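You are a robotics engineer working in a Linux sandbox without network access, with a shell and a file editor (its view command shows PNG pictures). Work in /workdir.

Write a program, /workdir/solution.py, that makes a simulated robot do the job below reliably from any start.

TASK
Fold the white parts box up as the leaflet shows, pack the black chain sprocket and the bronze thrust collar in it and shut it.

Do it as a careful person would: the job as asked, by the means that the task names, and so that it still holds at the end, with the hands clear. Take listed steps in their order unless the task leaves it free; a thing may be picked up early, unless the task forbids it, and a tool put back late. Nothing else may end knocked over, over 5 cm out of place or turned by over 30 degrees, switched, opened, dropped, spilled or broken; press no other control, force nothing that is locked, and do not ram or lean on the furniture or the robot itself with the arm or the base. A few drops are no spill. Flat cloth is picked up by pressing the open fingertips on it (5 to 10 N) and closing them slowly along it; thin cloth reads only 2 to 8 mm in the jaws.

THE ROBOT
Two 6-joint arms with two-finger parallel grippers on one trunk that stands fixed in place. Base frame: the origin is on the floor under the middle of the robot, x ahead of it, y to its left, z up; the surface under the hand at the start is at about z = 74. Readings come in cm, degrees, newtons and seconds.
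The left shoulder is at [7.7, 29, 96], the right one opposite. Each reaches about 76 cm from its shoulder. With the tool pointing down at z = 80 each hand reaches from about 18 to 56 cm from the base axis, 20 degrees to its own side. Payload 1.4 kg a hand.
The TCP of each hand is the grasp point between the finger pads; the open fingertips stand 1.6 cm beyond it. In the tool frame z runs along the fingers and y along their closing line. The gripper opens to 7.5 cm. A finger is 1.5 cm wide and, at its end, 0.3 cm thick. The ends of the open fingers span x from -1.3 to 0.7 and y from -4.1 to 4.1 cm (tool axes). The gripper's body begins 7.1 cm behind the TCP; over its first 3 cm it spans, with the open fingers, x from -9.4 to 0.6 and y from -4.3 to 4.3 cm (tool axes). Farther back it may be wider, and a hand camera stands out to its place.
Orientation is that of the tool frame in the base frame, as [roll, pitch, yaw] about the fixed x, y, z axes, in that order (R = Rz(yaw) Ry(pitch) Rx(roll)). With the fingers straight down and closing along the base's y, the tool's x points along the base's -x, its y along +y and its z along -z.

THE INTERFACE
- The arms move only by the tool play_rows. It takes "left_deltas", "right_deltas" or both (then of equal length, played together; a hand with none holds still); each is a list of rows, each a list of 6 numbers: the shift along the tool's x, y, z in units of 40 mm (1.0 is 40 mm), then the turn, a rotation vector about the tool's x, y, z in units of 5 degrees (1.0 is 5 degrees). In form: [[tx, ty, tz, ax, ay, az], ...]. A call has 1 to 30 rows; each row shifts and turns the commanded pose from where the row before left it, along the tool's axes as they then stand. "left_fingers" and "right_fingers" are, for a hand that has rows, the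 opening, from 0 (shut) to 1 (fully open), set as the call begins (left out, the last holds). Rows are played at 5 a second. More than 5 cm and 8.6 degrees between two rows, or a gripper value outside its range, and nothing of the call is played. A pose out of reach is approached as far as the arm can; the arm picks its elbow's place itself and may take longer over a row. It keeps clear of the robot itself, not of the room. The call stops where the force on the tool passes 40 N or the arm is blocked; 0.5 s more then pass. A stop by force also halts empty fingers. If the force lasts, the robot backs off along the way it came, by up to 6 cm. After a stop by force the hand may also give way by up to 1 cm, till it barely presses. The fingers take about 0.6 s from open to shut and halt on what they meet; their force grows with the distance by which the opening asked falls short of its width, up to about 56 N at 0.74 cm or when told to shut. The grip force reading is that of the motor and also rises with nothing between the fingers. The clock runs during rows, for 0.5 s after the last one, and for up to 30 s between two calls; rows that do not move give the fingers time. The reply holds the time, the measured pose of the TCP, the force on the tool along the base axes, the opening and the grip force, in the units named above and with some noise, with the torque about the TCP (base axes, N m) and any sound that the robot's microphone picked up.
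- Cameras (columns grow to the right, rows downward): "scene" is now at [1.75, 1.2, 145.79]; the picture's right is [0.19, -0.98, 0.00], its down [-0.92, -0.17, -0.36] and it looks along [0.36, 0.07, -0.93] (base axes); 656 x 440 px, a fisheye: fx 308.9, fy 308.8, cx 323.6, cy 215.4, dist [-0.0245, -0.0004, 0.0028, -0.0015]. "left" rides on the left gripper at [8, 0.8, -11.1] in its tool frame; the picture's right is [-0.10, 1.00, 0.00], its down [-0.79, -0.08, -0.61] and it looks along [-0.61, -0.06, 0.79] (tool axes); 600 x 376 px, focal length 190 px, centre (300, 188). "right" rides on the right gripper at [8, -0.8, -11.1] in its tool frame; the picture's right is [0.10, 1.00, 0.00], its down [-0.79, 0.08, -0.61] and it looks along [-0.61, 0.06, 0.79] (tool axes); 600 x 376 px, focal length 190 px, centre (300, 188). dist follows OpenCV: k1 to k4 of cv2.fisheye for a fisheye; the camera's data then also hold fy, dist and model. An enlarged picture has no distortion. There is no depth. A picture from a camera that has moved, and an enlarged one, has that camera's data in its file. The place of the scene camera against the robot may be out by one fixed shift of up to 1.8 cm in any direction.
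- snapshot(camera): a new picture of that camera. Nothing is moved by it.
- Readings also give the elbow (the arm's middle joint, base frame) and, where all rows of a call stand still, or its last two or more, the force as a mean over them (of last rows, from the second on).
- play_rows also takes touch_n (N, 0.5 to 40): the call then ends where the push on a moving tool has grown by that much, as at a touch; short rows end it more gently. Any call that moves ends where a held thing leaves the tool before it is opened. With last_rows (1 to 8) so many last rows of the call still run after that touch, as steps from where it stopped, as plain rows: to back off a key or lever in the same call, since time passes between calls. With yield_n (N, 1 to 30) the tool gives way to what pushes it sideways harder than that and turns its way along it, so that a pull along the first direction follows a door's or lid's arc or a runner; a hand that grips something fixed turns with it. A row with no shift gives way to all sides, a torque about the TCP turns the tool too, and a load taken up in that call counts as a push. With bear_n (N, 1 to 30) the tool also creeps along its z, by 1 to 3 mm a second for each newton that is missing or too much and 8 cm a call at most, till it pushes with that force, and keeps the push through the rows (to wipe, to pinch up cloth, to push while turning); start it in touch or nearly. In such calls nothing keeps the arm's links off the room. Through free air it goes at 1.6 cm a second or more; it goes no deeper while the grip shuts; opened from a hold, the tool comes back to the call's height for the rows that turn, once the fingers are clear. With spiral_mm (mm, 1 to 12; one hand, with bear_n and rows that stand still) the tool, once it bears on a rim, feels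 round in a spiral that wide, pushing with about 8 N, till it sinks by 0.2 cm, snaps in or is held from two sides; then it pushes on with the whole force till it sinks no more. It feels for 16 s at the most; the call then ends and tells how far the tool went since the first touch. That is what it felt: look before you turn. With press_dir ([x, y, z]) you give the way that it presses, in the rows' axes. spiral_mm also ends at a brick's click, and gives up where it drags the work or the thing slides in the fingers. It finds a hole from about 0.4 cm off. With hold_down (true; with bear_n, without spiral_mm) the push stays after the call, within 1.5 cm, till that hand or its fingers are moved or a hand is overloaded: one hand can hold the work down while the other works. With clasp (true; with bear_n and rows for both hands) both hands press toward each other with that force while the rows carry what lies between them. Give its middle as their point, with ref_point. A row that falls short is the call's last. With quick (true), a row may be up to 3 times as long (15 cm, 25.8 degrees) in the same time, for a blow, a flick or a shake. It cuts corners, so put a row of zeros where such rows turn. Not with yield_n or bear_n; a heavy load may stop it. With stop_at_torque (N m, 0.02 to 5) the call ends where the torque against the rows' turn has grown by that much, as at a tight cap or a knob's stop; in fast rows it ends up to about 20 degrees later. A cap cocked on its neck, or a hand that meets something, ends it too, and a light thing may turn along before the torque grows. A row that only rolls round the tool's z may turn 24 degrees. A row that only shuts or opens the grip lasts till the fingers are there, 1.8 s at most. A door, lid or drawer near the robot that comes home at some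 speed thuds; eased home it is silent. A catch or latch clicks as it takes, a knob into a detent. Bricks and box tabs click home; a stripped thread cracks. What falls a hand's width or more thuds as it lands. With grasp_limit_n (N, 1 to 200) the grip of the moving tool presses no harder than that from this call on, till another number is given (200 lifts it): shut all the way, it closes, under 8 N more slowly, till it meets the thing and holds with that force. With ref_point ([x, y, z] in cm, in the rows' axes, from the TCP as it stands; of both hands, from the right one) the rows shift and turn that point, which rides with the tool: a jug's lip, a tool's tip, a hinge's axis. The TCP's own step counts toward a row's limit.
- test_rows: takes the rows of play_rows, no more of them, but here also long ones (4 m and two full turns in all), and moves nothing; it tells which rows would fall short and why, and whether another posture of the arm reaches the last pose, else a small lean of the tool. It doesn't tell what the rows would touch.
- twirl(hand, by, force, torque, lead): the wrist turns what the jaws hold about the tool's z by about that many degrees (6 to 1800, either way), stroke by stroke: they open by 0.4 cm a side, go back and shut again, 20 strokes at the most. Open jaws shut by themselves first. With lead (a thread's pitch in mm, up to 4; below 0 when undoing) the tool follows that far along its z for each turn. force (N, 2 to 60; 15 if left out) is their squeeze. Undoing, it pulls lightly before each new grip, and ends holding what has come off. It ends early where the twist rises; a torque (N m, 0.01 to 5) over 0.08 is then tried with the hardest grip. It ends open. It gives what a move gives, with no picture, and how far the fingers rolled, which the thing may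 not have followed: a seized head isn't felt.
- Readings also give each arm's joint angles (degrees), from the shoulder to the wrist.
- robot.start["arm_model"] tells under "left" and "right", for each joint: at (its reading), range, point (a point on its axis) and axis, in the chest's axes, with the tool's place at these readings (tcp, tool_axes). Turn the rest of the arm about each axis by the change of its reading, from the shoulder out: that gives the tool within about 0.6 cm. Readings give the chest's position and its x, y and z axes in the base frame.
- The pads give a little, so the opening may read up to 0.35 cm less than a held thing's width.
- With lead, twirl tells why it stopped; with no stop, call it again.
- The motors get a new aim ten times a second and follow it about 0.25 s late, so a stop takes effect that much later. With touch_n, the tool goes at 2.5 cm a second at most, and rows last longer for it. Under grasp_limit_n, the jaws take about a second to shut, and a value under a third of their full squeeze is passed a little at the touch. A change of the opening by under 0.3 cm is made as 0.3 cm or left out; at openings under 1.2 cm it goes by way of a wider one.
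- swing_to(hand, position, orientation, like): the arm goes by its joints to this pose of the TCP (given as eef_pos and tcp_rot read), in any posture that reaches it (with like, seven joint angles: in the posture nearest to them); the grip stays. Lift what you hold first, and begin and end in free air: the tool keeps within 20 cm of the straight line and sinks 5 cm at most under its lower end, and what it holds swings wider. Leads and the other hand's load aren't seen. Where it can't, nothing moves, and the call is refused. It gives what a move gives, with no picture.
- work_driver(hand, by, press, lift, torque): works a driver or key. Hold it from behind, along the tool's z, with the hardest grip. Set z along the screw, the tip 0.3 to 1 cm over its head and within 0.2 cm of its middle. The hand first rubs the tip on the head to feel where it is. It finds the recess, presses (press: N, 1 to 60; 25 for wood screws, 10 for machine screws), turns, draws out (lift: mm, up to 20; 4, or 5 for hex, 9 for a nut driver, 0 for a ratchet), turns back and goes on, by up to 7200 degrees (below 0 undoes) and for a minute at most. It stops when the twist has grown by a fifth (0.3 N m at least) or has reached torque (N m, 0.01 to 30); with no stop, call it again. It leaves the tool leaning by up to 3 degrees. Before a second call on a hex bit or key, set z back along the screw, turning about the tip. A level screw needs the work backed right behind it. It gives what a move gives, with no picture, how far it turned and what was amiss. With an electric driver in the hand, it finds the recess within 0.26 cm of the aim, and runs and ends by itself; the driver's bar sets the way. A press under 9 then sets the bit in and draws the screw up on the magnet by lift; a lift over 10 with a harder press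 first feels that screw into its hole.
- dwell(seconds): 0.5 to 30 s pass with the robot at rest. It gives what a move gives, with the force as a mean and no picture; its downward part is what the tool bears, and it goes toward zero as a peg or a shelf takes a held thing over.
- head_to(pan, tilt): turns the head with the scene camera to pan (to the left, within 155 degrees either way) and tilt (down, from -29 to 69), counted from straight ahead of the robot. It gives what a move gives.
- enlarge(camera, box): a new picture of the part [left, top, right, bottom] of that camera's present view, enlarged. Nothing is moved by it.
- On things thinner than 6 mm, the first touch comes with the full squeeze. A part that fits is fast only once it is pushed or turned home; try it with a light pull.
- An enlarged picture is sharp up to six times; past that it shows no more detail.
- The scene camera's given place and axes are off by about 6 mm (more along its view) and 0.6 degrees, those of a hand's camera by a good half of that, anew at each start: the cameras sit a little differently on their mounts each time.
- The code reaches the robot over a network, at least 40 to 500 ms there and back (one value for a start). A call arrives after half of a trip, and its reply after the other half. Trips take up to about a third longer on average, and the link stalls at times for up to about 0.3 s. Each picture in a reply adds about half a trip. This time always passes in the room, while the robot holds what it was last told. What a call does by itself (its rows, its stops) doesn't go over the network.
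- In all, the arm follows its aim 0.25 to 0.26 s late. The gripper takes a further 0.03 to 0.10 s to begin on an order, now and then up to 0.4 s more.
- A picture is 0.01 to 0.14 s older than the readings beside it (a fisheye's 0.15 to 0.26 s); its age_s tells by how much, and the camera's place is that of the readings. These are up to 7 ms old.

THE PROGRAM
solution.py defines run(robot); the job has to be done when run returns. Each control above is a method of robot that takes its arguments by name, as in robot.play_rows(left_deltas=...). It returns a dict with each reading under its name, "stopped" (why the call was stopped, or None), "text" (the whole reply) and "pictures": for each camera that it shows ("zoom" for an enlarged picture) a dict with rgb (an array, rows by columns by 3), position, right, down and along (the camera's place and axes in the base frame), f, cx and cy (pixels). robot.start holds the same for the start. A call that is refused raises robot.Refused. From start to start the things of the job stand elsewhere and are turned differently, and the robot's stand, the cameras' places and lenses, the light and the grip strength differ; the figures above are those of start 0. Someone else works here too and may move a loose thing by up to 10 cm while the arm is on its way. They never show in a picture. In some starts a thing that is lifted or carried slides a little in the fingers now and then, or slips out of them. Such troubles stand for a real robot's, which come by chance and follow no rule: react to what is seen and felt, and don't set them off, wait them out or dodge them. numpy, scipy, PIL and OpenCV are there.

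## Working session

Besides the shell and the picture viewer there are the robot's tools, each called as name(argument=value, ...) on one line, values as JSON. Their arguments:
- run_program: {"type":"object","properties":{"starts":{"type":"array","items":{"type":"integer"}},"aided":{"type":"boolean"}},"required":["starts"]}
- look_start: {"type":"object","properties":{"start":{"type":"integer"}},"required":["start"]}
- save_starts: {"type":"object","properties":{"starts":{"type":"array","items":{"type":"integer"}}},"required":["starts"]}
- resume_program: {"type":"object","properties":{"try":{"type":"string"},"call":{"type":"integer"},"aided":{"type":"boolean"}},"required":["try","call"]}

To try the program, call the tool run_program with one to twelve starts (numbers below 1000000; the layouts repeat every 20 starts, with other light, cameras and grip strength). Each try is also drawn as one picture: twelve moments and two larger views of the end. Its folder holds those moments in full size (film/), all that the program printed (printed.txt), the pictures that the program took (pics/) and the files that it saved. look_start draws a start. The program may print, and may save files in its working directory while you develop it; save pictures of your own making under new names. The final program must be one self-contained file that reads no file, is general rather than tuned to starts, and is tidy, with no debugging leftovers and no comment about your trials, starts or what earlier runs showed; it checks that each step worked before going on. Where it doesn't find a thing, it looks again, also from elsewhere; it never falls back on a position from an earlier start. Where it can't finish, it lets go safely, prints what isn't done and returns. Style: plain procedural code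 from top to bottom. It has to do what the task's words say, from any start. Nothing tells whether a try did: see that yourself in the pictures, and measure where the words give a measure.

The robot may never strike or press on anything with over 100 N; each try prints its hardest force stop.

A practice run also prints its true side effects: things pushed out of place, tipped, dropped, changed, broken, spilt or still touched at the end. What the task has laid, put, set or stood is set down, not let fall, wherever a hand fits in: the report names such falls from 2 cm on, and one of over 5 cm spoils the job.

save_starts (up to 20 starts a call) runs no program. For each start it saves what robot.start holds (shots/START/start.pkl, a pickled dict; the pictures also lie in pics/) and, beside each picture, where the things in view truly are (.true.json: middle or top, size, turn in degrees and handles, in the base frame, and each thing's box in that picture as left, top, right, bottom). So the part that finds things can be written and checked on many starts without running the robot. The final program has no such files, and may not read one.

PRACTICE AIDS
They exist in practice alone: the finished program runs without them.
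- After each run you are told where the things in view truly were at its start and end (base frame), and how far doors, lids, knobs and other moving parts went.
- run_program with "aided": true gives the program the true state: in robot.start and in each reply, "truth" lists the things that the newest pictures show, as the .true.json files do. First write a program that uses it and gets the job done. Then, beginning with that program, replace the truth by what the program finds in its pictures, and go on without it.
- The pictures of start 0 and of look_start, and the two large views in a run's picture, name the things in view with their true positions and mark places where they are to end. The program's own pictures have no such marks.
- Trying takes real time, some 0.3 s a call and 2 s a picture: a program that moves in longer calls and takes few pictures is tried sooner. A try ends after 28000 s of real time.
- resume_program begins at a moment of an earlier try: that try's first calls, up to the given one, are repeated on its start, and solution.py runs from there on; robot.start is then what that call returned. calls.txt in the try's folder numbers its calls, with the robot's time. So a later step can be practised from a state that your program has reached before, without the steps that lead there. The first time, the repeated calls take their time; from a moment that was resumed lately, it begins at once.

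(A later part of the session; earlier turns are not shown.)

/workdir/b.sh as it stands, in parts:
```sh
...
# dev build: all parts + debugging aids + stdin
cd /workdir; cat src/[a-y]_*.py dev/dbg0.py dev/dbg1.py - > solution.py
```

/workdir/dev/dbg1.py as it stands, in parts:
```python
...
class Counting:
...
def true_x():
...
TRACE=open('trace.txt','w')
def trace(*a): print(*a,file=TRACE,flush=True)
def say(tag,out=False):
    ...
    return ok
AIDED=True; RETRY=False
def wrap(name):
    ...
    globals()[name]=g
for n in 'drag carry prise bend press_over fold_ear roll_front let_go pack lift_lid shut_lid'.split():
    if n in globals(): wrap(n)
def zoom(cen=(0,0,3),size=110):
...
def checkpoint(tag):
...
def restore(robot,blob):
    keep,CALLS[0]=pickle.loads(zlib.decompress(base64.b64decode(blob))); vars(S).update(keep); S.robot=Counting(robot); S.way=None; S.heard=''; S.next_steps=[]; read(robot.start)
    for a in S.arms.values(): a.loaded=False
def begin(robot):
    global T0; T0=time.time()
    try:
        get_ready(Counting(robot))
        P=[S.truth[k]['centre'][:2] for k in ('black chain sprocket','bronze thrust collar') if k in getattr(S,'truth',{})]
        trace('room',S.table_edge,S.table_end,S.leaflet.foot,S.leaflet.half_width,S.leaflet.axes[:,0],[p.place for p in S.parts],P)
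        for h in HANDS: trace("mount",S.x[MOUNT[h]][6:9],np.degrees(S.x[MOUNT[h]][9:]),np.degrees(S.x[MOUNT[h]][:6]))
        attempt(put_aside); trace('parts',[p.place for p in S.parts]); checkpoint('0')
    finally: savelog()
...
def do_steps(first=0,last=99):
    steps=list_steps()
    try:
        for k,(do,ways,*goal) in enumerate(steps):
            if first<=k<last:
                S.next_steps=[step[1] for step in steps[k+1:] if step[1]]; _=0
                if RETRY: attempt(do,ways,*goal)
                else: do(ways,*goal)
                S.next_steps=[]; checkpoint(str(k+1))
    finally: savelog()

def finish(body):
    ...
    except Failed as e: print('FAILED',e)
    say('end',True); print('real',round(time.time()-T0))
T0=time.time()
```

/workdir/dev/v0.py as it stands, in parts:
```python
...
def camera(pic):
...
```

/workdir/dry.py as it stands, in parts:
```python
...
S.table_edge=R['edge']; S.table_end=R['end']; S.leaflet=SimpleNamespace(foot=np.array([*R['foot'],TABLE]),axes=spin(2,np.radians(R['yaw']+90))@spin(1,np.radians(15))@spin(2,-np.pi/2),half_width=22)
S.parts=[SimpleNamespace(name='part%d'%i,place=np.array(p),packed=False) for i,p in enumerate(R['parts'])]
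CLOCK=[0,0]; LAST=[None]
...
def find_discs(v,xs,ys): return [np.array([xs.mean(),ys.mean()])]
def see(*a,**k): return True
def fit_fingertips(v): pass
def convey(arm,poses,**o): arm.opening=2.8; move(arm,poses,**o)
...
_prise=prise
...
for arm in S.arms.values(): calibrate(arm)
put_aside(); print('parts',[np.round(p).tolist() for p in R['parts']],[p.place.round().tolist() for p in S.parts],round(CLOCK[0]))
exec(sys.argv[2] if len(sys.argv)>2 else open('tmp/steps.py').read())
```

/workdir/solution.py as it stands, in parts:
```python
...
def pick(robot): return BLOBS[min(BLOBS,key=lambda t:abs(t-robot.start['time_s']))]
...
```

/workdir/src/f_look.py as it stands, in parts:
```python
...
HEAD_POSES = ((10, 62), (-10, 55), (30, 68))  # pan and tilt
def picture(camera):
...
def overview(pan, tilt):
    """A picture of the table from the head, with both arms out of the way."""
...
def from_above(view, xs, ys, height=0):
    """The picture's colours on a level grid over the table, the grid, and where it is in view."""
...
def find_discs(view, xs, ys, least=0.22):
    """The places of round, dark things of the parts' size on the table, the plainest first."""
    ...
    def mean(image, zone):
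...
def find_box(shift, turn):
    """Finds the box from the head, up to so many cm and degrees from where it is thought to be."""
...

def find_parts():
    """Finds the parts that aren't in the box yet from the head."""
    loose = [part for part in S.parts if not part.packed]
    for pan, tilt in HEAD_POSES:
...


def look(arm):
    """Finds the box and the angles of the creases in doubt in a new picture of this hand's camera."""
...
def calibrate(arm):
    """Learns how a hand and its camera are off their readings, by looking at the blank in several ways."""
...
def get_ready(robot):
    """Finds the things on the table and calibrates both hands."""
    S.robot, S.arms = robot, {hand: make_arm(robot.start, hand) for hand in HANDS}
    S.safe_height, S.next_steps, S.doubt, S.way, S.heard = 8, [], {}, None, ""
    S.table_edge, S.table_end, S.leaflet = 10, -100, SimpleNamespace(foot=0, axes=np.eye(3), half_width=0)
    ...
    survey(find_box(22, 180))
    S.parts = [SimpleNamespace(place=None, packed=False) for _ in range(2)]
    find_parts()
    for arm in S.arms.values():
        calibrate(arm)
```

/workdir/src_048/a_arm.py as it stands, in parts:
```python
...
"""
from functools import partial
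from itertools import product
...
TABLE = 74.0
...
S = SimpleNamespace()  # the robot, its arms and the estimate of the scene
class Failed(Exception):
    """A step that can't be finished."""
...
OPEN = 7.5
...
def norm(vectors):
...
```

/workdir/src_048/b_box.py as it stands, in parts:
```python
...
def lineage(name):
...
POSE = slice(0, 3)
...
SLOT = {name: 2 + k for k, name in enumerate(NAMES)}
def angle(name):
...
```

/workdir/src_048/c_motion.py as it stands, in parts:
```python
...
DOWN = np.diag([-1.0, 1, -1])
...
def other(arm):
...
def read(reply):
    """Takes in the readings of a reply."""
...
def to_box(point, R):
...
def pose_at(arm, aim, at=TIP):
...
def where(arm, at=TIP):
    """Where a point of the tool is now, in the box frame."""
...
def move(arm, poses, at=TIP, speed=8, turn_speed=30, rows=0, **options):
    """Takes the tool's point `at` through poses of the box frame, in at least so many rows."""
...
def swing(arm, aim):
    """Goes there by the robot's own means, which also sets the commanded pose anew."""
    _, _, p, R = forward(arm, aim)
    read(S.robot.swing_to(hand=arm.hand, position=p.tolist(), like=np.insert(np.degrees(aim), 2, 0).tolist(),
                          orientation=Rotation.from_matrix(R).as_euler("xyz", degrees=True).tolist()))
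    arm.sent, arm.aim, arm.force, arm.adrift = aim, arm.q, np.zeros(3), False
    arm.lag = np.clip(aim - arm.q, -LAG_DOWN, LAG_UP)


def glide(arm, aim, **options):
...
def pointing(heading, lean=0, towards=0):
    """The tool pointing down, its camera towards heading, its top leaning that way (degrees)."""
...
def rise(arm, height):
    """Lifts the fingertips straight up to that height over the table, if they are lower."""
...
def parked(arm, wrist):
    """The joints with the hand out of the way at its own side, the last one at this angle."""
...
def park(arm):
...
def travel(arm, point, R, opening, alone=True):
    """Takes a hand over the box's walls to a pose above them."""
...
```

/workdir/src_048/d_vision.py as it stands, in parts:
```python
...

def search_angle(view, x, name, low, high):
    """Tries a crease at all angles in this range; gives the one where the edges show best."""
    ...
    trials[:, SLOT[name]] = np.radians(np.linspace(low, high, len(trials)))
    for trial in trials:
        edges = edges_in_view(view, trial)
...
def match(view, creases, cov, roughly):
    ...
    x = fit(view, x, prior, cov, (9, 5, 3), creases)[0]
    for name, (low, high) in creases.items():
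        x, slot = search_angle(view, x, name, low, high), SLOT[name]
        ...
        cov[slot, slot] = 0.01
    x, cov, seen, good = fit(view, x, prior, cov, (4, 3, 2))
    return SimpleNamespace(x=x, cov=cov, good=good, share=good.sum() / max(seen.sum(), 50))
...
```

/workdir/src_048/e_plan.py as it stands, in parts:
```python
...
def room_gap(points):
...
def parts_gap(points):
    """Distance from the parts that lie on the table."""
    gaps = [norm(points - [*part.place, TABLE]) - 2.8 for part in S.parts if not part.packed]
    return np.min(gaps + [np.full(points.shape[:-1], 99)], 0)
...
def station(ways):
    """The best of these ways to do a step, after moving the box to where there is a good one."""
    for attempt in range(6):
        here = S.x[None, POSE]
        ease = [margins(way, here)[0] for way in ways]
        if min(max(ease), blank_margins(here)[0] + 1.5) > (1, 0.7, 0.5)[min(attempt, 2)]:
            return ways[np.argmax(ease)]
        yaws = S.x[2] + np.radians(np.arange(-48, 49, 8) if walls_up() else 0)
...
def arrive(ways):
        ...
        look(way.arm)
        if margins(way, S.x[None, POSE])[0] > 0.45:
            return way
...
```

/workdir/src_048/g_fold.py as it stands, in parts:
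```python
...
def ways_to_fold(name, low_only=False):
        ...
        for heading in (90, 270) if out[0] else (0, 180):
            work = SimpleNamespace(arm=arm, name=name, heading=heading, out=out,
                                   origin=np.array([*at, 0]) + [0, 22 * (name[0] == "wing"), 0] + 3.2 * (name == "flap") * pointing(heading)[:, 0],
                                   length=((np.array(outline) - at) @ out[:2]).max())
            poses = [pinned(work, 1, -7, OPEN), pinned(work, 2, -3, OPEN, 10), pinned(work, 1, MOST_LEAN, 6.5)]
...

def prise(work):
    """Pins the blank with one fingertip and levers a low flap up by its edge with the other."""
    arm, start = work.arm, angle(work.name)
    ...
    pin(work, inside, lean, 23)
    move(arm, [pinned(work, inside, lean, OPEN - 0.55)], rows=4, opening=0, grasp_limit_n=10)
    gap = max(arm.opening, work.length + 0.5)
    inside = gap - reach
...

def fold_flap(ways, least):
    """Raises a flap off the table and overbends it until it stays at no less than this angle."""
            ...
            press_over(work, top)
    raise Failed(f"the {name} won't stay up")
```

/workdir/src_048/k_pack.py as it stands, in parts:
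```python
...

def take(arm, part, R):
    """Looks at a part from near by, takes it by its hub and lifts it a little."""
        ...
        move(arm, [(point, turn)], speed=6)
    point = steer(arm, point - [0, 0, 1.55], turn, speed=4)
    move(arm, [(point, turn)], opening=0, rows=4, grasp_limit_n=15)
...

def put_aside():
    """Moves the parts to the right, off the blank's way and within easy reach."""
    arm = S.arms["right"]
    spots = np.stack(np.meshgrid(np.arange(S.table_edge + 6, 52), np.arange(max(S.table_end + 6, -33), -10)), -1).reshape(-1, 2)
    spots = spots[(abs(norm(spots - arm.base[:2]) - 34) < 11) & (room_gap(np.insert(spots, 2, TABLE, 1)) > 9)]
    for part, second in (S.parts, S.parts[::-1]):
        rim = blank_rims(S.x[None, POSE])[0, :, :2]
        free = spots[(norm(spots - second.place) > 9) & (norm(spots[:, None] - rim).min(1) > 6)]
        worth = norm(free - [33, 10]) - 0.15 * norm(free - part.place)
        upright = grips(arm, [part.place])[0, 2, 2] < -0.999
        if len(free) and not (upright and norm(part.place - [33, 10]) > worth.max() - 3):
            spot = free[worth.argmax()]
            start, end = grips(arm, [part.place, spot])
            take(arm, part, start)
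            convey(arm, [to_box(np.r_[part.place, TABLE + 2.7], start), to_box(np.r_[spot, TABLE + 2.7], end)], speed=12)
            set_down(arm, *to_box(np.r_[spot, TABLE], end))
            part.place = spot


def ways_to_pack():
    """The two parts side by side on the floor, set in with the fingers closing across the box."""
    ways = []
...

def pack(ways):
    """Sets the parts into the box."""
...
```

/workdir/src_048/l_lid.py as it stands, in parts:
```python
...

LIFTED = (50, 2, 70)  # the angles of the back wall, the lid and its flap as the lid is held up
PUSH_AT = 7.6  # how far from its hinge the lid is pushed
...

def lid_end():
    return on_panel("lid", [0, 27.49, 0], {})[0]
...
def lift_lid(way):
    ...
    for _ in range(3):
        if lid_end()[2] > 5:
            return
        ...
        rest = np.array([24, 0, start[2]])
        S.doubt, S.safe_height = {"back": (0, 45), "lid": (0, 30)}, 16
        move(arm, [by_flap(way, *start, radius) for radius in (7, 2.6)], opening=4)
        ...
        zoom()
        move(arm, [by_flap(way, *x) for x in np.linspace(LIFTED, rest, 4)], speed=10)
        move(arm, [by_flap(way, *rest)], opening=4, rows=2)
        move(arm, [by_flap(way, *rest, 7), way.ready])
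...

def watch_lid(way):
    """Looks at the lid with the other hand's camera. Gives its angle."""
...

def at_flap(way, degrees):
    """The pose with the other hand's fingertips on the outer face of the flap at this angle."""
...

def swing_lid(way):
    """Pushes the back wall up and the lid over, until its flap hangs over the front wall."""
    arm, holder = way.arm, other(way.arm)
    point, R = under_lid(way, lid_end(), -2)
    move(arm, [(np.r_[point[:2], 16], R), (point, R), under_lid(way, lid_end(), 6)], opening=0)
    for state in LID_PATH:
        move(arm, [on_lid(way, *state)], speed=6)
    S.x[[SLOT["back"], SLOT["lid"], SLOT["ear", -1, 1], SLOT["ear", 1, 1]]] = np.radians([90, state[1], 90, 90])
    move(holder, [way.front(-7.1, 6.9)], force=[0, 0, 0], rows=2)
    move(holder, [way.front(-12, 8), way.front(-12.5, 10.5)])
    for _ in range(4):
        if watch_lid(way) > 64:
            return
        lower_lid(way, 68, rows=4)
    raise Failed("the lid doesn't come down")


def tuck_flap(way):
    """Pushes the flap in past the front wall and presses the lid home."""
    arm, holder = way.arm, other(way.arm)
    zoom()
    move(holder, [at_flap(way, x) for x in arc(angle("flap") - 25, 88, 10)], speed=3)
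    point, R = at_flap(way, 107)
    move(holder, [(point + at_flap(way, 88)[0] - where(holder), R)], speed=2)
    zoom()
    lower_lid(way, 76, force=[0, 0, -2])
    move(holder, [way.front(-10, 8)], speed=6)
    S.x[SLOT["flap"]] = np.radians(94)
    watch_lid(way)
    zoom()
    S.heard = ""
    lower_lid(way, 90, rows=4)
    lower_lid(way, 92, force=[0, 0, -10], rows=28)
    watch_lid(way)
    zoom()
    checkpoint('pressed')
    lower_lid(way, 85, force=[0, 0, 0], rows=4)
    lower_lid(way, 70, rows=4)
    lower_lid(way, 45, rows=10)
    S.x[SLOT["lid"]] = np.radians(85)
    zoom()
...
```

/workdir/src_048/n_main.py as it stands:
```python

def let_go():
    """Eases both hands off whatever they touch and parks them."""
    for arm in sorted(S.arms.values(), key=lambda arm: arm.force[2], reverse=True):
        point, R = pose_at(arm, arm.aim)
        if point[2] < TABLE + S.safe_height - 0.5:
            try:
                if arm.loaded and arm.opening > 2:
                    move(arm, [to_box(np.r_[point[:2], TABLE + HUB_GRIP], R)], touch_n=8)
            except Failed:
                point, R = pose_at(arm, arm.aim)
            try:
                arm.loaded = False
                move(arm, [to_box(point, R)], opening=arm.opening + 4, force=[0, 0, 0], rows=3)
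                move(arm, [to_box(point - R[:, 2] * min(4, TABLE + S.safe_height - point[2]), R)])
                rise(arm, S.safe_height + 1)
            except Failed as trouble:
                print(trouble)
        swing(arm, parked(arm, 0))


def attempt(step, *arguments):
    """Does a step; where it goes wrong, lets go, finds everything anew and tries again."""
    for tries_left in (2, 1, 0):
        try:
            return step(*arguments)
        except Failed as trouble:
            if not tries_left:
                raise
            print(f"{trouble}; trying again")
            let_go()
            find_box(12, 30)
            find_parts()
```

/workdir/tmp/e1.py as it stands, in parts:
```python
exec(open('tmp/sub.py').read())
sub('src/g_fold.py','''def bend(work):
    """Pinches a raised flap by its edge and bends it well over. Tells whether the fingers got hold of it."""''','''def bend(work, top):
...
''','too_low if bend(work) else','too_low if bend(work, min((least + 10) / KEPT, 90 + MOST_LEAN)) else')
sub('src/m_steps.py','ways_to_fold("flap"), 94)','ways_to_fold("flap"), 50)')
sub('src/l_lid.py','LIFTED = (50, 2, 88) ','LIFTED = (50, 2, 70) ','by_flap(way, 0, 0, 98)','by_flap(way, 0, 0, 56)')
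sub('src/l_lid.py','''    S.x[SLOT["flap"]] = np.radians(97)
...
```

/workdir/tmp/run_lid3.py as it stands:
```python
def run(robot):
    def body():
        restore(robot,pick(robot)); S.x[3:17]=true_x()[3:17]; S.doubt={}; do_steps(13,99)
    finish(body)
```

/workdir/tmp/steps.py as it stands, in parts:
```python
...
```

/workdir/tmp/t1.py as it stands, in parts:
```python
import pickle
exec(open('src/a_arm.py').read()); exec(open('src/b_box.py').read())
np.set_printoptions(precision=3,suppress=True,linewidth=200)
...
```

```bash
cd /workdir; export OMP_NUM_THREADS=1; python3 - <<'E'
exec(open('tmp/sub.py').read())
sub('src/a_arm.py','from functools import partial','from contextlib import suppress\nfrom functools import partial')
# vision: joint search for creases of one chain
between('src/d_vision.py','def search_angle(','    for trial in trials:','''def search_angles(view, x, ranges):
    """Tries these creases at all angles in their ranges; gives the estimate where the edges show best."""
    grid = list(product(*[np.linspace(low, high, int((high - low) / 3) + 1) for low, high in ranges.values()]))
    trials, heights = np.tile(x, (len(grid), 1)), []
    trials[:, [SLOT[name] for name in ranges]] = np.radians(grid)
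''')
between('src/d_vision.py','    for name, (low, high) in creases.items():','    x, cov, seen, good','''    for wall in dict.fromkeys(lineage(name)[-2] for name in creases):
        x = search_angles(view, x, {name: creases[name] for name in creases if wall in lineage(name)})
    for slot in map(SLOT.get, creases):
        prior[slot] = x[slot]
        cov[slot] = cov[:, slot] = 0
        cov[slot, slot] = 0.01
''')
sub('src/c_motion.py','''    read(S.robot.swing_to(hand=arm.hand, position=p.tolist(), like=np.insert(np.degrees(aim), 2, 0).tolist(),
                          orientation=Rotation.from_matrix(R).as_euler("xyz", degrees=True).tolist()))
''','''    try:
        read(S.robot.swing_to(hand=arm.hand, position=p.tolist(), like=np.insert(np.degrees(aim), 2, 0).tolist(),
                              orientation=Rotation.from_matrix(R).as_euler("xyz", degrees=True).tolist()))
    except S.robot.Refused as refusal:
        raise Failed(f"the {arm.hand} arm finds no way: {refusal}") from refusal
''')
sub('src/e_plan.py','for part in S.parts if not part.packed]','for place in S.parts]','[*part.place, TABLE]','[*place, TABLE]',
 '''        if min(max(ease), blank_margins(here)[0] + 1.5) > (1, 0.7, 0.5)[min(attempt, 2)]:
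''','''        if min(max(ease), blank_margins(here)[0] + 1.5) > (1, 0.7, 0.5)[min(moves, 2)] or angle("back") > 40:
''','for attempt in range(6):','for moves in range(6):',
 'if margins(way, S.x[None, POSE])[0] > 0.45:','if margins(way, S.x[None, POSE])[0] > 0.45 or angle("back") > 40:')
between('src/f_look.py','def find_parts():','def look(arm)','''def find_parts(count):
    """Finds up to so many parts on the table from the head, and lists the darker one first."""
    S.parts = []
    for pan, tilt in HEAD_POSES * (count > 0):
        view = overview(pan, tilt)
        places = find_discs(view, np.arange(S.table_edge, 75, 0.4), np.arange(S.table_end, 55, 0.4))
        places = [place for place in places if room_gap(np.r_[place, TABLE]) > 1 and norm(place - S.x[:2]) > 9][:count]
        places.sort(key=lambda place: from_above(view, *(place[:, None] + np.arange(-2, 2.1)))[0][..., 0].mean())
        S.parts = max(S.parts, places, key=len)
        if len(places) == count:
            return


''')
sub('src/f_look.py','''    S.parts = [SimpleNamespace(place=None, packed=False) for _ in range(2)]
    find_parts()
    for arm in S.arms.values():
        calibrate(arm)
''','''    find_parts(2)
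    if len(S.parts) < 2:
        raise Failed("a part isn't found")
''','"""Finds the things on the table and calibrates both hands."""','"""Parks the arms and finds the things on the table."""',
'S.safe_height, S.next_steps, S.doubt, S.way, S.heard = 8, [], {}, None, ""','S.safe_height, S.next_steps, S.parts, S.doubt, S.way, S.heard = 8, [], [], {}, None, ""')
# folding
sub('src/g_fold.py','def prise(work):','def prise(work, most):',
'''    move(arm, [pinned(work, inside, lean, OPEN - 0.55)], rows=4, opening=0, grasp_limit_n=10)
''','''    narrowest = np.cos(np.radians([MOST_LEAN, most - MOST_LEAN])) @ [inside, work.length]
    move(arm, [pinned(work, inside, lean, OPEN - 0.55)], rows=4, opening=narrowest, grasp_limit_n=10)
''','levers a low flap up by its edge with the other."""','levers a low flap up with the other, at most to this angle."""')
between('src/g_fold.py','def fold_flap(','    raise Failed(f"the {name} won','''def fold_flap(ways, least, most=172):
    """Raises a flap off the table and overbends it, at most so far, until it stays at no less than this angle."""
    name, top, too_low = ways[0].name, None, 38
    for _ in range(12):
        work = arrive(ways)
        start = angle(name)
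        if start > least:
            return
        S.doubt = {name: (0, 120)}
        if start < too_low:
            prise(work, most)
        elif start < 56:
            too_low = too_low if bend(work, min(most, 90 + MOST_LEAN)) else 56
        else:
            top = min(top + (least + 5 - start) / KEPT if top else (least + 5) / KEPT, most)
            press_over(work, top)
''')
sub('src/g_fold.py','''            work = SimpleNamespace(arm=arm, name=name, heading=heading, out=out,
                                   origin=np.array([*at, 0]) + [0, 22 * (name[0] == "wing"), 0] + 3.2 * (name == "flap") * pointing(heading)[:, 0],
''','''            along = [0, 22 * (name[0] == "wing"), 0] + 3.2 * (name == "flap") * pointing(heading)[:, 0]
            work = SimpleNamespace(arm=arm, name=name, heading=heading, out=out, origin=along + [*at, 0],
''')
s=open('src/h_two.py').read().replace('    zoom()\n',''); open('src/h_two.py','w').write(s)
# parts
between('src/k_pack.py','def take(','    point = steer(arm, point - [0, 0, 1.55]','''def take(arm, k, R):
    """Looks at a part from near by, takes it by its hub and lifts it a little."""
    travel(arm, *to_box(np.r_[S.parts[k], TABLE + 9], R), OPEN)
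    for height in (6, 2.5):
        places = find_discs(picture(arm.hand), *(S.parts[k][:, None] + np.arange(-9, 9, 0.2)))
        places = [place for place in places if norm(place - S.parts[k]) < 4]
        if not places:
            raise Failed("a part isn't where it was")
        S.parts[k] = places[0]
        point, turn = to_box(np.r_[places[0], TABLE + height], R)
        move(arm, [(point, turn)], speed=6)
''')
between('src/k_pack.py','def put_aside():','def ways_to_pack','''def put_aside():
    """Moves the parts to the right, off the blank's way and within easy reach."""
    arm, rim = S.arms["right"], blank_rims(S.x[None, POSE])[0, :, :2]
    xs, ys = np.arange(S.table_edge + 6, 52), np.arange(max(S.table_end + 6, -33), -10)
    spots = np.stack(np.meshgrid(xs, ys), -1).reshape(-1, 2)
    spots = spots[(abs(norm(spots - arm.base[:2]) - 34) < 11) & (room_gap(np.insert(spots, 2, TABLE, 1)) > 9)
                  & (norm(spots[:, None] - rim).min(1) > 6)]
    for k in np.argsort([place[1] for place in S.parts]):
        place, free = S.parts[k], spots[norm(spots - S.parts[k - 1]) > 9]
        worth = norm(free - [33, 10]) - 0.15 * norm(free - place)
        upright = grips(arm, [place])[0, 2, 2] < -0.999
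        if len(free) and not (upright and norm(place - [33, 10]) > worth.max() - 3):
            spot = free[worth.argmax()]
            start, end = grips(arm, [place, spot])
            take(arm, k, start)
            convey(arm, [to_box(np.r_[S.parts[k], TABLE + 2.7], start), to_box(np.r_[spot, TABLE + 2.7], end)], speed=12)
            set_down(arm, *to_box(np.r_[spot, TABLE], end))
            S.parts[k] = spot


''')
between('src/k_pack.py','def pack(ways):',None,'''def parts_inside(arm):
    """Where, in the box frame, this hand's camera sees parts on the box's floor."""
    places = find_discs(picture(arm.hand), *(S.x[:2, None] + np.arange(-10, 10, 0.2)), 0.45)
    places = [to_box(np.r_[place, TABLE], DOWN)[0] for place in places]
    return [place for place in places if abs(place).max() < 6]


def pack(ways):
    """Sets the parts into the box, one by one, until both are seen in it."""
    for _ in range(4):
        way = arrive(ways)
        arm, inside = way.arm, parts_inside(way.arm)
        if len(inside) >= 2:
            S.parts = []
            return
        if len(S.parts) != 2 - len(inside):
            find_parts(2 - len(inside))
        if not S.parts:
            raise Failed("a part isn't found")
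        spot = max(way.spots, key=lambda spot: sum(norm(spot - place) for place in inside))
        R = grips(arm, S.parts[:1])[0]
        take(arm, 0, R)
        convey(arm, [to_box(np.r_[S.parts[0], TABLE + 7.8], R), (spot + [0, 0, 7.5], way.R)], speed=14, turn_speed=40)
        set_down(arm, spot, way.R)
        del S.parts[0]
    raise Failed("the parts aren't seen in the box")
''')
# lid
sub('src/l_lid.py','LIFTED = (50, 2, 70)','LIFTED = (54, 2, 70)','if lid_end()[2] > 5:','if lid_end()[2] > 4.2 or lid_slope() > 30:','        zoom()\n        move(arm, [by_flap(way, *x) for x in np.linspace(LIFTED','        move(arm, [by_flap(way, *x) for x in np.linspace(LIFTED',
'S.doubt, S.safe_height = {"back": (0, 45), "lid": (0, 30)}, 16','S.doubt, S.safe_height = {"back": (0, 39), "lid": (0, 15)}, 16',
'def lid_end():','''def lid_slope():
    """The lid's angle to the table: 0 where it lies open, 180 where it is shut."""
    return angle("back") + angle("lid")


def lid_end():''')
between('src/l_lid.py','def watch_lid(way):','def at_flap','''def watch_lid(way, low, high):
    """Looks at the lid, at an angle in this range, with the other hand's camera. Gives its slope."""
    loosen(POSE, [0.6, 0.6, 0.02])
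    if not see(picture(other(way.arm).hand), {"lid": (low, high)}):
        raise Failed("the lid isn't seen")
    return lid_slope()


''')
between('src/l_lid.py','def swing_lid(way):',None,'''def swing_lid(way):
    """Pushes the back wall up and the lid over, until its flap hangs over the front wall."""
    arm, holder = way.arm, other(way.arm)
    if lid_slope() < 60:
        point, R = under_lid(way, lid_end(), -2)
        move(arm, [(np.r_[point[:2], 16], R), (point, R), under_lid(way, lid_end(), 6)], opening=0)
    S.doubt, S.safe_height = {"back": (18, 90), "lid": (0, 96)}, 20
    for state in LID_PATH:
        move(arm, [on_lid(way, *state)], speed=6, opening=0)
    S.x[[SLOT["back"], SLOT["lid"], SLOT["ear", -1, 1], SLOT["ear", 1, 1]]] = np.radians([90, state[1], 90, 90])
    move(holder, [way.front(-7.1, 6.9)], force=[0, 0, 0], rows=2)
    move(holder, [way.front(-12, 8), way.front(-12.5, 10.5)])
    for _ in range(4):
        if watch_lid(way, 36, 81) > 153:
            return
        lower_lid(way, 68, rows=4)
    raise Failed("the lid doesn't come down")


def tuck_flap(way):
    """Pushes the flap in past the front wall, and the lid down until the flap is behind that."""
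    holder = other(way.arm)
    move(holder, [at_flap(way, x) for x in arc(angle("flap") - 25, 88, 10)], speed=3)
    point, R = at_flap(way, 107)
    move(holder, [(point + at_flap(way, 88)[0] - where(holder), R)], speed=2)
    lower_lid(way, 76, force=[0, 0, -2])
    move(holder, [way.front(-10, 8)], speed=6)
    S.x[SLOT["flap"]] = np.pi / 2
    if watch_lid(way, 57, 96) < 163:
        raise Failed("the flap hasn't gone in")


def press_home(way):
    """Presses the lid down flush with the walls or, if it won't stay so, as far as it goes."""
    lower_lid(way, 90)
    point, R = to_box(*pose_at(way.arm, way.arm.aim))
    for press in (2, 10):
        move(way.arm, [(point, R)], speed=2, force=[0, 0, -press], rows=HOLD_ROWS + 6)
        move(way.arm, [(point + [0, 0, 2.4], R)], speed=2, force=[0, 0, 0], rows=10)
        if watch_lid(way, 69, 96) > 176.5:
            break
    move(way.arm, [(point + [0, 2, 8], R)], rows=12)
    if watch_lid(way, 39, 96) < 174:
        raise Failed("the lid doesn't stay shut")
    S.doubt, S.safe_height = {}, 11


def shut_lid(ways):
    """Shuts the box; the other hand holds it down at first and then tucks the flap in."""
    way = arrive(ways)
    if lid_slope() > 174:
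        return
    holder = other(way.arm)
    travel(holder, *way.front(-8, 9), 0, alone=False)
    touch_down(holder, way.front(), 12)
    loosen(POSE, [0.3, 0.3, 0.02])
    look(way.arm)
    lift_lid(way)
    swing_lid(way)
    flap = S.x[SLOT["flap"]]
    try:
        tuck_flap(way)
        press_home(way)
    except Failed:
        S.x[SLOT["flap"]] = flap
        raise
''')
open('src/m_steps.py','w').write('''

# ---------------------------------------------------------------- the job

def list_steps():
    """Each step's name, its function, the ways to do it and the angles for its flap."""
    far = 1 if np.cos(S.x[2]) > 0 else -1
    steps = [("creasing the inner wall", fold_flap, ways_to_fold("inner", low_only=True), 15)]
    steps += [("raising a side wall", fold_flap, ways_to_fold(("side", s)), 74) for s in (far, -far)]
    steps += [("turning an ear in", fold_ear, ways_to_turn(("ear", s, t), on_blank(*hold)))
              for t, hold in ((-1, (20, 10)), (1, (-10.5, -30))) for s in (-far, far)]
    steps += [("rolling the front wall", roll_front, ways_to_roll())]
    steps += [("folding a wing", fold_flap, ways_to_fold(("wing", s)), 89) for s in (far, -far)]
    # The flap is left springy: by pressing on the front wall it keeps the lid shut.
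    steps += [("folding the lid's flap", fold_flap, ways_to_fold("flap"), 50, 108)]
    steps += [("checking the back ears", mend_ears, [])]
    return steps + [("packing the parts", pack, ways_to_pack()), ("shutting the lid", shut_lid, ways_to_shut())]
''')
open('src/n_main.py','w').write('''

def let_go():
    """Eases both hands off whatever they touch and parks them."""
    for arm in sorted(S.arms.values(), key=lambda arm: arm.force[2], reverse=True):
        if arm.loaded and arm.opening > 2:
            point, R = pose_at(arm, arm.aim)
            with suppress(Failed):
                move(arm, [to_box(np.r_[point[:2], TABLE + HUB_GRIP], R)], touch_n=8)
        arm.loaded, (point, R) = False, pose_at(arm, arm.aim)
        if point[2] < TABLE + S.safe_height - 0.5:
            with suppress(Failed):
                move(arm, [to_box(point, R)], opening=arm.opening + 2.5, force=[0, 0, 0], rows=3)
                move(arm, [to_box(point - R[:, 2] * min(4, TABLE + S.safe_height - point[2]), R)])
            with suppress(Failed):
                rise(arm, S.safe_height + 1)
        with suppress(Failed):
            park(arm)
        swing(arm, parked(arm, 0))


def attempt(step, *arguments):
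    """Does a step; where it goes wrong, lets go, finds everything anew and tries again."""
    for tries_left in (3, 2, 1, 0):
        try:
            return step(*arguments)
        except Failed as trouble:
            if not tries_left:
                raise
            print(f"{trouble}; trying again")
            let_go()
            with suppress(Failed):
                find_box(12, 30)
            find_parts(2 if step is pack else len(S.parts))
''')
open('src/z_run.py','w').write('''

def run(robot):
    to_do = ["folding the box", "packing the parts", "shutting the lid"]
    try:
        get_ready(robot)
        for arm in S.arms.values():
            attempt(calibrate, arm)
        attempt(put_aside)
        steps = list_steps()
        for k, (_, step, *arguments) in enumerate(steps):
            to_do = [name for name, *_ in steps[k:]]
            S.next_steps = [ways for _, _, ways, *_ in steps[k + 1:] if ways]
            attempt(step, *arguments)
        print("The box is folded, packed and shut.")
    except (Failed, robot.Refused) as trouble:
        print(f"Stopped, because {trouble}. Not done: {', '.join(to_do)}.")
    with suppress(Failed, robot.Refused):
        let_go()
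''')
E
cat tmp/f1.py | head -30
```

```text
import sys,json,pickle,glob,time
src=''.join(open(f).read() for f in sorted(glob.glob('src/[a-y]_*.py'))); exec(compile(src,'SRC','exec')); exec(open('dev/dbg0.py').read())
LAY=[(39,14.9,6),(43.1,10.2,0),(40.1,18.2,12),(38.8,12.5,9),(31.2,20.8,-15),(38.7,28.8,0),(39.1,4.6,0),(43.4,20.4,14),(30,4,19),(32.4,17.6,30),(40.4,20.8,7),(28.4,18.3,-17),(40.9,16.2,-27),(39.6,19.6,-4),(32.9,12.2,-37),(31.9,14.1,25),(41.6,17.3,23),(30.7,15.1,-17),(28.8,29.9,-160),(33.8,5.4,-4)]
room={}
for n in range(20):
    st=pickle.load(open(f'shots/{n}/start.pkl','rb')); T={}
    for c in ['scene','left','right']:
        for t in json.load(open(f'shots/{n}/pics/000_{c}.true.json'))['things']: T[t['name']]=t
    S.arms={h:make_arm(st,h) for h in HANDS}; read(dict(st,stopped=None)); start_estimate(38,15,0); S.table_edge=10
    v=make_view('scene',st['pictures']['scene']); t=time.time(); ok=find_box(v); t=time.time()-t
    survey(v); D=find_discs(v,np.arange(S.table_edge+1,72,.4),np.arange(S.table_end+1,50,.4))
    P=[T[k]['centre'][:2] for k in ('black chain sprocket','bronze thrust collar') if k in T]
    a=np.degrees(np.arctan2(S.leaflet.axes[1,0],S.leaflet.axes[0,0]))
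    print(n,[[round(float(min(norm(d-p) for p in P)),1)] for d in D])
    if 0: print(n,ok,(S.x[:2]-LAY[n][:2]).round(1),round((np.degrees(S.x[2])-LAY[n][2]+180)%360-180,1),f'{t:.1f}s edge {S.table_edge:.1f} {S.table_end:.0f}',S.leaflet.foot[:2].round(),f'{a:.0f} {S.leaflet.half_width:.0f}',[d.round(1).tolist() for d in D],P)
    room[n]=dict(edge=S.table_edge,end=S.table_end,foot=S.leaflet.foot[:2].tolist(),yaw=float(a),parts=P if len(P)==2 else [d.tolist() for d in D[:2]])
json.dump(room,open('tmp/room.json','w'))
```

```bash
cd /workdir; export OMP_NUM_THREADS=1; python3 - <<'E'
exec(open('tmp/sub.py').read())
sub('src/n_main.py','find_parts(2 if step is pack else len(S.parts))','find_parts(len(S.parts))')
sub('dev/dbg1.py','''        get_ready(Counting(robot))
''','''        get_ready(Counting(robot))
        for arm in S.arms.values(): attempt(calibrate,arm)
''','[p.place for p in S.parts],P)','S.parts,P)',"trace('parts',[p.place for p in S.parts])","trace('parts',S.parts)",
'for k,(do,ways,*goal) in enumerate(steps):','for k,(_,do,ways,*goal) in enumerate(steps):',
'S.next_steps=[step[1] for step in steps[k+1:] if step[1]]; _=0','S.next_steps=[step[2] for step in steps[k+1:] if step[2]]',
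"S.next_steps=[]; checkpoint(str(k+1))","S.next_steps=[]\n                if k+1 in SCENE_TAGS: keep_scene()\n                checkpoint(str(k+1))",
"    for a in S.arms.values(): a.loaded=False\n","    for a in S.arms.values(): a.loaded=False\n    S.parts=[getattr(p,'place',p) for p in S.parts if not getattr(p,'packed',False)]\n",
"    say('end',True);","    with suppress(Failed): let_go(); keep_scene()\n    say('end',True);",
"AIDED=True; RETRY=False","""AIDED=True; RETRY=False; SCENE_TAGS=(); SCENES=[]
def keep_scene():
    v=overview(10,62); SCENES.append((v,S.x.copy(),S.cov.copy(),true_x(),list(S.parts),S.table_edge,S.table_end,S.leaflet)); pickle.dump((S.arms,SCENES),open('scenes.pkl','wb'))
_print=print
def print(*a,**k):
    _print(*a,**k)
    if 'file' not in k: _print('PRINT',f'#{CALLS[0]}',*a,file=TRACE,flush=True)""",
"'drag carry prise bend press_over fold_ear roll_front let_go pack lift_lid shut_lid'","'drag carry prise bend press_over fold_ear roll_front let_go pack lift_lid swing_lid tuck_flap press_home shut_lid'")
sub('dry.py',"S.parts=[SimpleNamespace(name='part%d'%i,place=np.array(p),packed=False) for i,p in enumerate(R['parts'])]","S.parts=[np.array(p) for p in R['parts']]",
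"def see(*a,**k): return True","def see(*a,**k): return True\ndef parts_inside(arm): return [np.array([-2.9,0,0])]*(2-len(S.parts))",
"[p.place.round().tolist() for p in S.parts]","[p.round().tolist() for p in S.parts]",
"def prise(work):\n    _prise(work)\n    if work.name=='inner': S.x[SLOT['inner']]=np.radians(18)","def prise(work,most):\n    a=angle(work.name); _prise(work,most)\n    S.x[SLOT[work.name]]=np.radians(18 if work.name=='inner' else 24 if a<5 else 62 if most<120 else 72)")
open('tmp/steps.py','w').write('''steps=list_steps()
for k,(_,do,ways,*goal) in enumerate(steps):
    S.next_steps=[step[2] for step in steps[k+1:] if step[2]]; do(ways,*goal)
''')
E
cat > tmp/run_lid4.py <<'E'
def run(robot):
    global RETRY; RETRY=False
    def body():
        restore(robot,pick(robot)); S.x[3:17]=true_x()[3:17]; S.doubt={}
        ways=ways_to_shut(); way=max(ways,key=lambda w:margins(w,S.x[None,POSE])[0]); trace('way',way.arm.hand,way.heading,way.front())
        swing_lid(way); tuck_flap(way); press_home(way)
    finish(body)
E
time tmp/all.sh 2>&1 | cut -c1-150
```

```text
0: drags 1 carries 4 | 897s 369 shut_lid lid l cpu 4.0
  TIGHT tuck_flap 3 r arms/room/joint/table [ 7.5  9.1 14.4  7.7] {'flap': -0.6}
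  TIGHT tuck_flap 5 r arms/room/joint/table [ 6.6 12.5 12.3  7.1] {'flap': -0.4}
  TIGHT tuck_flap 7 r arms/room/joint/table [ 7.1 10.4 14.4  7.4] {'flap': -0.1}
1: drags 1 carries 4 | 898s 369 shut_lid lid l cpu 3.8
  TIGHT lower_lid 4 l arms/room/joint/table [ 9.3  0.5 27.1  6.5] {}
  TIGHT press_home 5 l arms/room/joint/table [ 9.5  0.5 27.1  6.5] {}
  TIGHT press_home 6 l arms/room/joint/table [ 9.1  0.5 27.3  6.9] {}
  TIGHT tuck_flap 3 r arms/room/joint/table [ 7.5 11.2 10.   7.7] {'flap': -0.6}
2: drags 1 carries 4 | 886s 371 shut_lid lid l cpu 2.7
  TIGHT tuck_flap 3 r arms/room/joint/table [ 7.5  9.7 10.6  7.7] {'flap': -0.6}
  TIGHT tuck_flap 5 r arms/room/joint/table [ 6.6 12.8  8.4  7.1] {'flap': -0.4}
  TIGHT tuck_flap 7 r arms/room/joint/table [ 7.1 11.3 10.6  7.4] {'flap': -0.1}
3: drags 1 carries 4 | 894s 371 shut_lid lid l cpu 3.5
  TIGHT tuck_flap 3 r arms/room/joint/table [7.5 8.6 6.2 7.7] {'flap': -0.6}
  TIGHT tuck_flap 5 r arms/room/joint/table [ 6.6 11.7  4.   7.1] {'flap': -0.4}
  TIGHT tuck_flap 7 r arms/room/joint/table [ 7.1 10.3  6.2  7.4] {'flap': -0.1}
4: drags 1 carries 5 | 909s 377 shut_lid lid l cpu 4.5
  TIGHT station 20 r arms/room/joint/table [48.3  0.2 10.3 14.9] {}
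  TIGHT tuck_flap 3 r arms/room/joint/table [7.5 3.4 6.2 7.7] {'flap': -0.6}
  TIGHT tuck_flap 5 r arms/room/joint/table [6.6 5.  4.  7.1] {'flap': -0.4}
  TIGHT tuck_flap 7 r arms/room/joint/table [7.1 3.5 6.2 7.4] {'flap': -0.1}
5: drags 0 carries 4 | 883s 362 shut_lid lid l cpu 4.1
  TIGHT lower_lid 4 l arms/room/joint/table [ 9.3  0.5 27.1  6.5] {}
  TIGHT press_home 5 l arms/room/joint/table [ 9.5  0.5 27.1  6.5] {}
  TIGHT press_home 6 l arms/room/joint/table [ 9.1  0.5 27.3  6.9] {}
  TIGHT tuck_flap 3 r arms/room/joint/table [ 7.5  7.7 10.   7.7] {'flap': -0.6}
6: drags 1 carries 5 | 905s 377 shut_lid lid l cpu 3.0
  TIGHT tuck_flap 3 r arms/room/joint/table [ 7.5  9.6 18.   7.7] {'flap': -0.6}
  TIGHT tuck_flap 5 r arms/room/joint/table [ 6.6  9.4 16.   7.1] {'flap': -0.4}
  TIGHT tuck_flap 7 r arms/room/joint/table [ 7.1  9.6 18.   7.4] {'flap': -0.1}
7: drags 1 carries 4 | 892s 371 shut_lid lid l cpu 3.7
  TIGHT tuck_flap 3 r arms/room/joint/table [ 7.5  8.1 14.4  7.7] {'flap': -0.6}
  TIGHT tuck_flap 5 r arms/room/joint/table [ 6.6 11.2 12.3  7.1] {'flap': -0.4}
  TIGHT tuck_flap 7 r arms/room/joint/table [ 7.1  9.7 14.4  7.4] {'flap': -0.1}
8: drags 3 carries 6 | 943s 398 shut_lid lid l cpu 2.2
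  TIGHT tuck_flap 3 r arms/room/joint/table [7.5 4.6 9.2 7.7] {'flap': -0.6}
  TIGHT tuck_flap 5 r arms/room/joint/table [6.6 7.7 7.  7.1] {'flap': -0.4}
  TIGHT tuck_flap 7 r arms/room/joint/table [7.1 5.5 9.1 7.4] {'flap': -0.1}
9: drags 1 carries 4 | 889s 369 shut_lid lid l cpu 3.0
  TIGHT tuck_flap 3 r arms/room/joint/table [ 7.5  3.3 14.4  7.7] {'flap': -0.6}
  TIGHT tuck_flap 5 r arms/room/joint/table [ 6.6  6.5 12.3  7.1] {'flap': -0.4}
  TIGHT tuck_flap 7 r arms/room/joint/table [ 7.1  5.1 14.4  7.4] {'flap': -0.1}
10: drags 0 carries 5 | 887s 370 shut_lid lid l cpu 2.6
  TIGHT tuck_flap 3 r arms/room/joint/table [7.5 9.8 8.6 7.7] {'flap': -0.6}
  TIGHT tuck_flap 5 r arms/room/joint/table [ 6.6 11.9  6.2  7.1] {'flap': -0.4}
  TIGHT tuck_flap 7 r arms/room/joint/table [7.1 9.8 8.6 7.4] {'flap': -0.1}
11: drags 1 carries 4 | 895s 369 shut_lid lid l cpu 3.2
  TIGHT tuck_flap 3 r arms/room/joint/table [7.5 6.6 8.6 7.7] {'flap': -0.6}
  TIGHT tuck_flap 5 r arms/room/joint/table [6.6 9.9 6.1 7.1] {'flap': -0.4}
  TIGHT tuck_flap 7 r arms/room/joint/table [7.1 7.9 8.6 7.4] {'flap': -0.1}
12: drags 1 carries 4 | 897s 370 shut_lid lid l cpu 3.1
  TIGHT tuck_flap 3 r arms/room/joint/table [ 7.5  8.7 13.   7.7] {'flap': -0.6}
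  TIGHT tuck_flap 5 r arms/room/joint/table [ 6.6 11.9 10.9  7.1] {'flap': -0.4}
  TIGHT tuck_flap 7 r arms/room/joint/table [ 7.1 10.6 13.   7.4] {'flap': -0.1}
13: drags 0 carries 5 | 892s 370 shut_lid lid l cpu 5.0
  TIGHT tuck_flap 3 r arms/room/joint/table [ 7.5  9.3 10.6  7.7] {'flap': -0.6}
  TIGHT tuck_flap 5 r arms/room/joint/table [ 6.6 12.2  8.4  7.1] {'flap': -0.4}
  TIGHT tuck_flap 7 r arms/room/joint/table [ 7.1 10.3 10.6  7.4] {'flap': -0.1}
14: drags 1 carries 4 | 898s 370 shut_lid lid l cpu 3.4
  TIGHT tuck_flap 3 r arms/room/joint/table [ 7.5 10.8 16.   7.7] {'flap': -0.6}
  TIGHT tuck_flap 5 r arms/room/joint/table [ 6.5 12.7 14.   7.1] {'flap': -0.5}
  TIGHT tuck_flap 7 r arms/room/joint/table [ 7.1 11.6 16.   7.4] {'flap': -0.2}
15: drags 1 carries 4 | 885s 369 shut_lid lid l cpu 3.7
  TIGHT tuck_flap 3 r arms/room/joint/table [7.5 8.3 6.2 7.7] {'flap': -0.6}
  TIGHT tuck_flap 5 r arms/room/joint/table [ 6.6 11.2  4.   7.1] {'flap': -0.4}
  TIGHT tuck_flap 7 r arms/room/joint/table [7.1 9.7 6.2 7.4] {'flap': -0.1}
16: drags 1 carries 4 | 885s 369 shut_lid lid l cpu 3.6
  TIGHT tuck_flap 3 r arms/room/joint/table [ 7.5 10.8  8.6  7.7] {'flap': -0.6}
  TIGHT tuck_flap 5 r arms/room/joint/table [ 6.6 13.   6.1  7.1] {'flap': -0.4}
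  TIGHT tuck_flap 7 r arms/room/joint/table [ 7.1 12.1  8.6  7.4] {'flap': -0.1}
17: drags 1 carries 4 | 896s 368 shut_lid lid l cpu 3.6
  TIGHT tuck_flap 3 r arms/room/joint/table [7.5 6.6 8.6 7.7] {'flap': -0.6}
  TIGHT tuck_flap 5 r arms/room/joint/table [6.6 9.9 6.1 7.1] {'flap': -0.4}
  TIGHT tuck_flap 7 r arms/room/joint/table [7.1 7.7 8.6 7.4] {'flap': -0.1}
18: drags 1 carries 5 | 903s 376 shut_lid lid r cpu 2.2
  TIGHT tuck_flap 3 l arms/room/joint/table [ 7.5 10.2 35.   7.7] {'flap': -0.6}
  TIGHT tuck_flap 5 l arms/room/joint/table [ 6.6 10.5 32.   7.1] {'flap': -0.4}
  TIGHT tuck_flap 7 l arms/room/joint/table [ 7.  10.3 35.   7.4] {'flap': -0.1}
19: drags 1 carries 3 | 875s 363 shut_lid lid l cpu 3.3
  TIGHT tuck_flap 3 r arms/room/joint/table [ 7.5 12.6 18.8  7.7] {'flap': -0.6}
  TIGHT tuck_flap 5 r arms/room/joint/table [ 6.5 12.5 16.8  7.1] {'flap': -0.5}
  TIGHT tuck_flap 7 r arms/room/joint/table [ 7.1 12.6 18.8  7.4] {'flap': -0.2}
real	2m5.189s
user	3m31.038s
sys	0m27.041s
```

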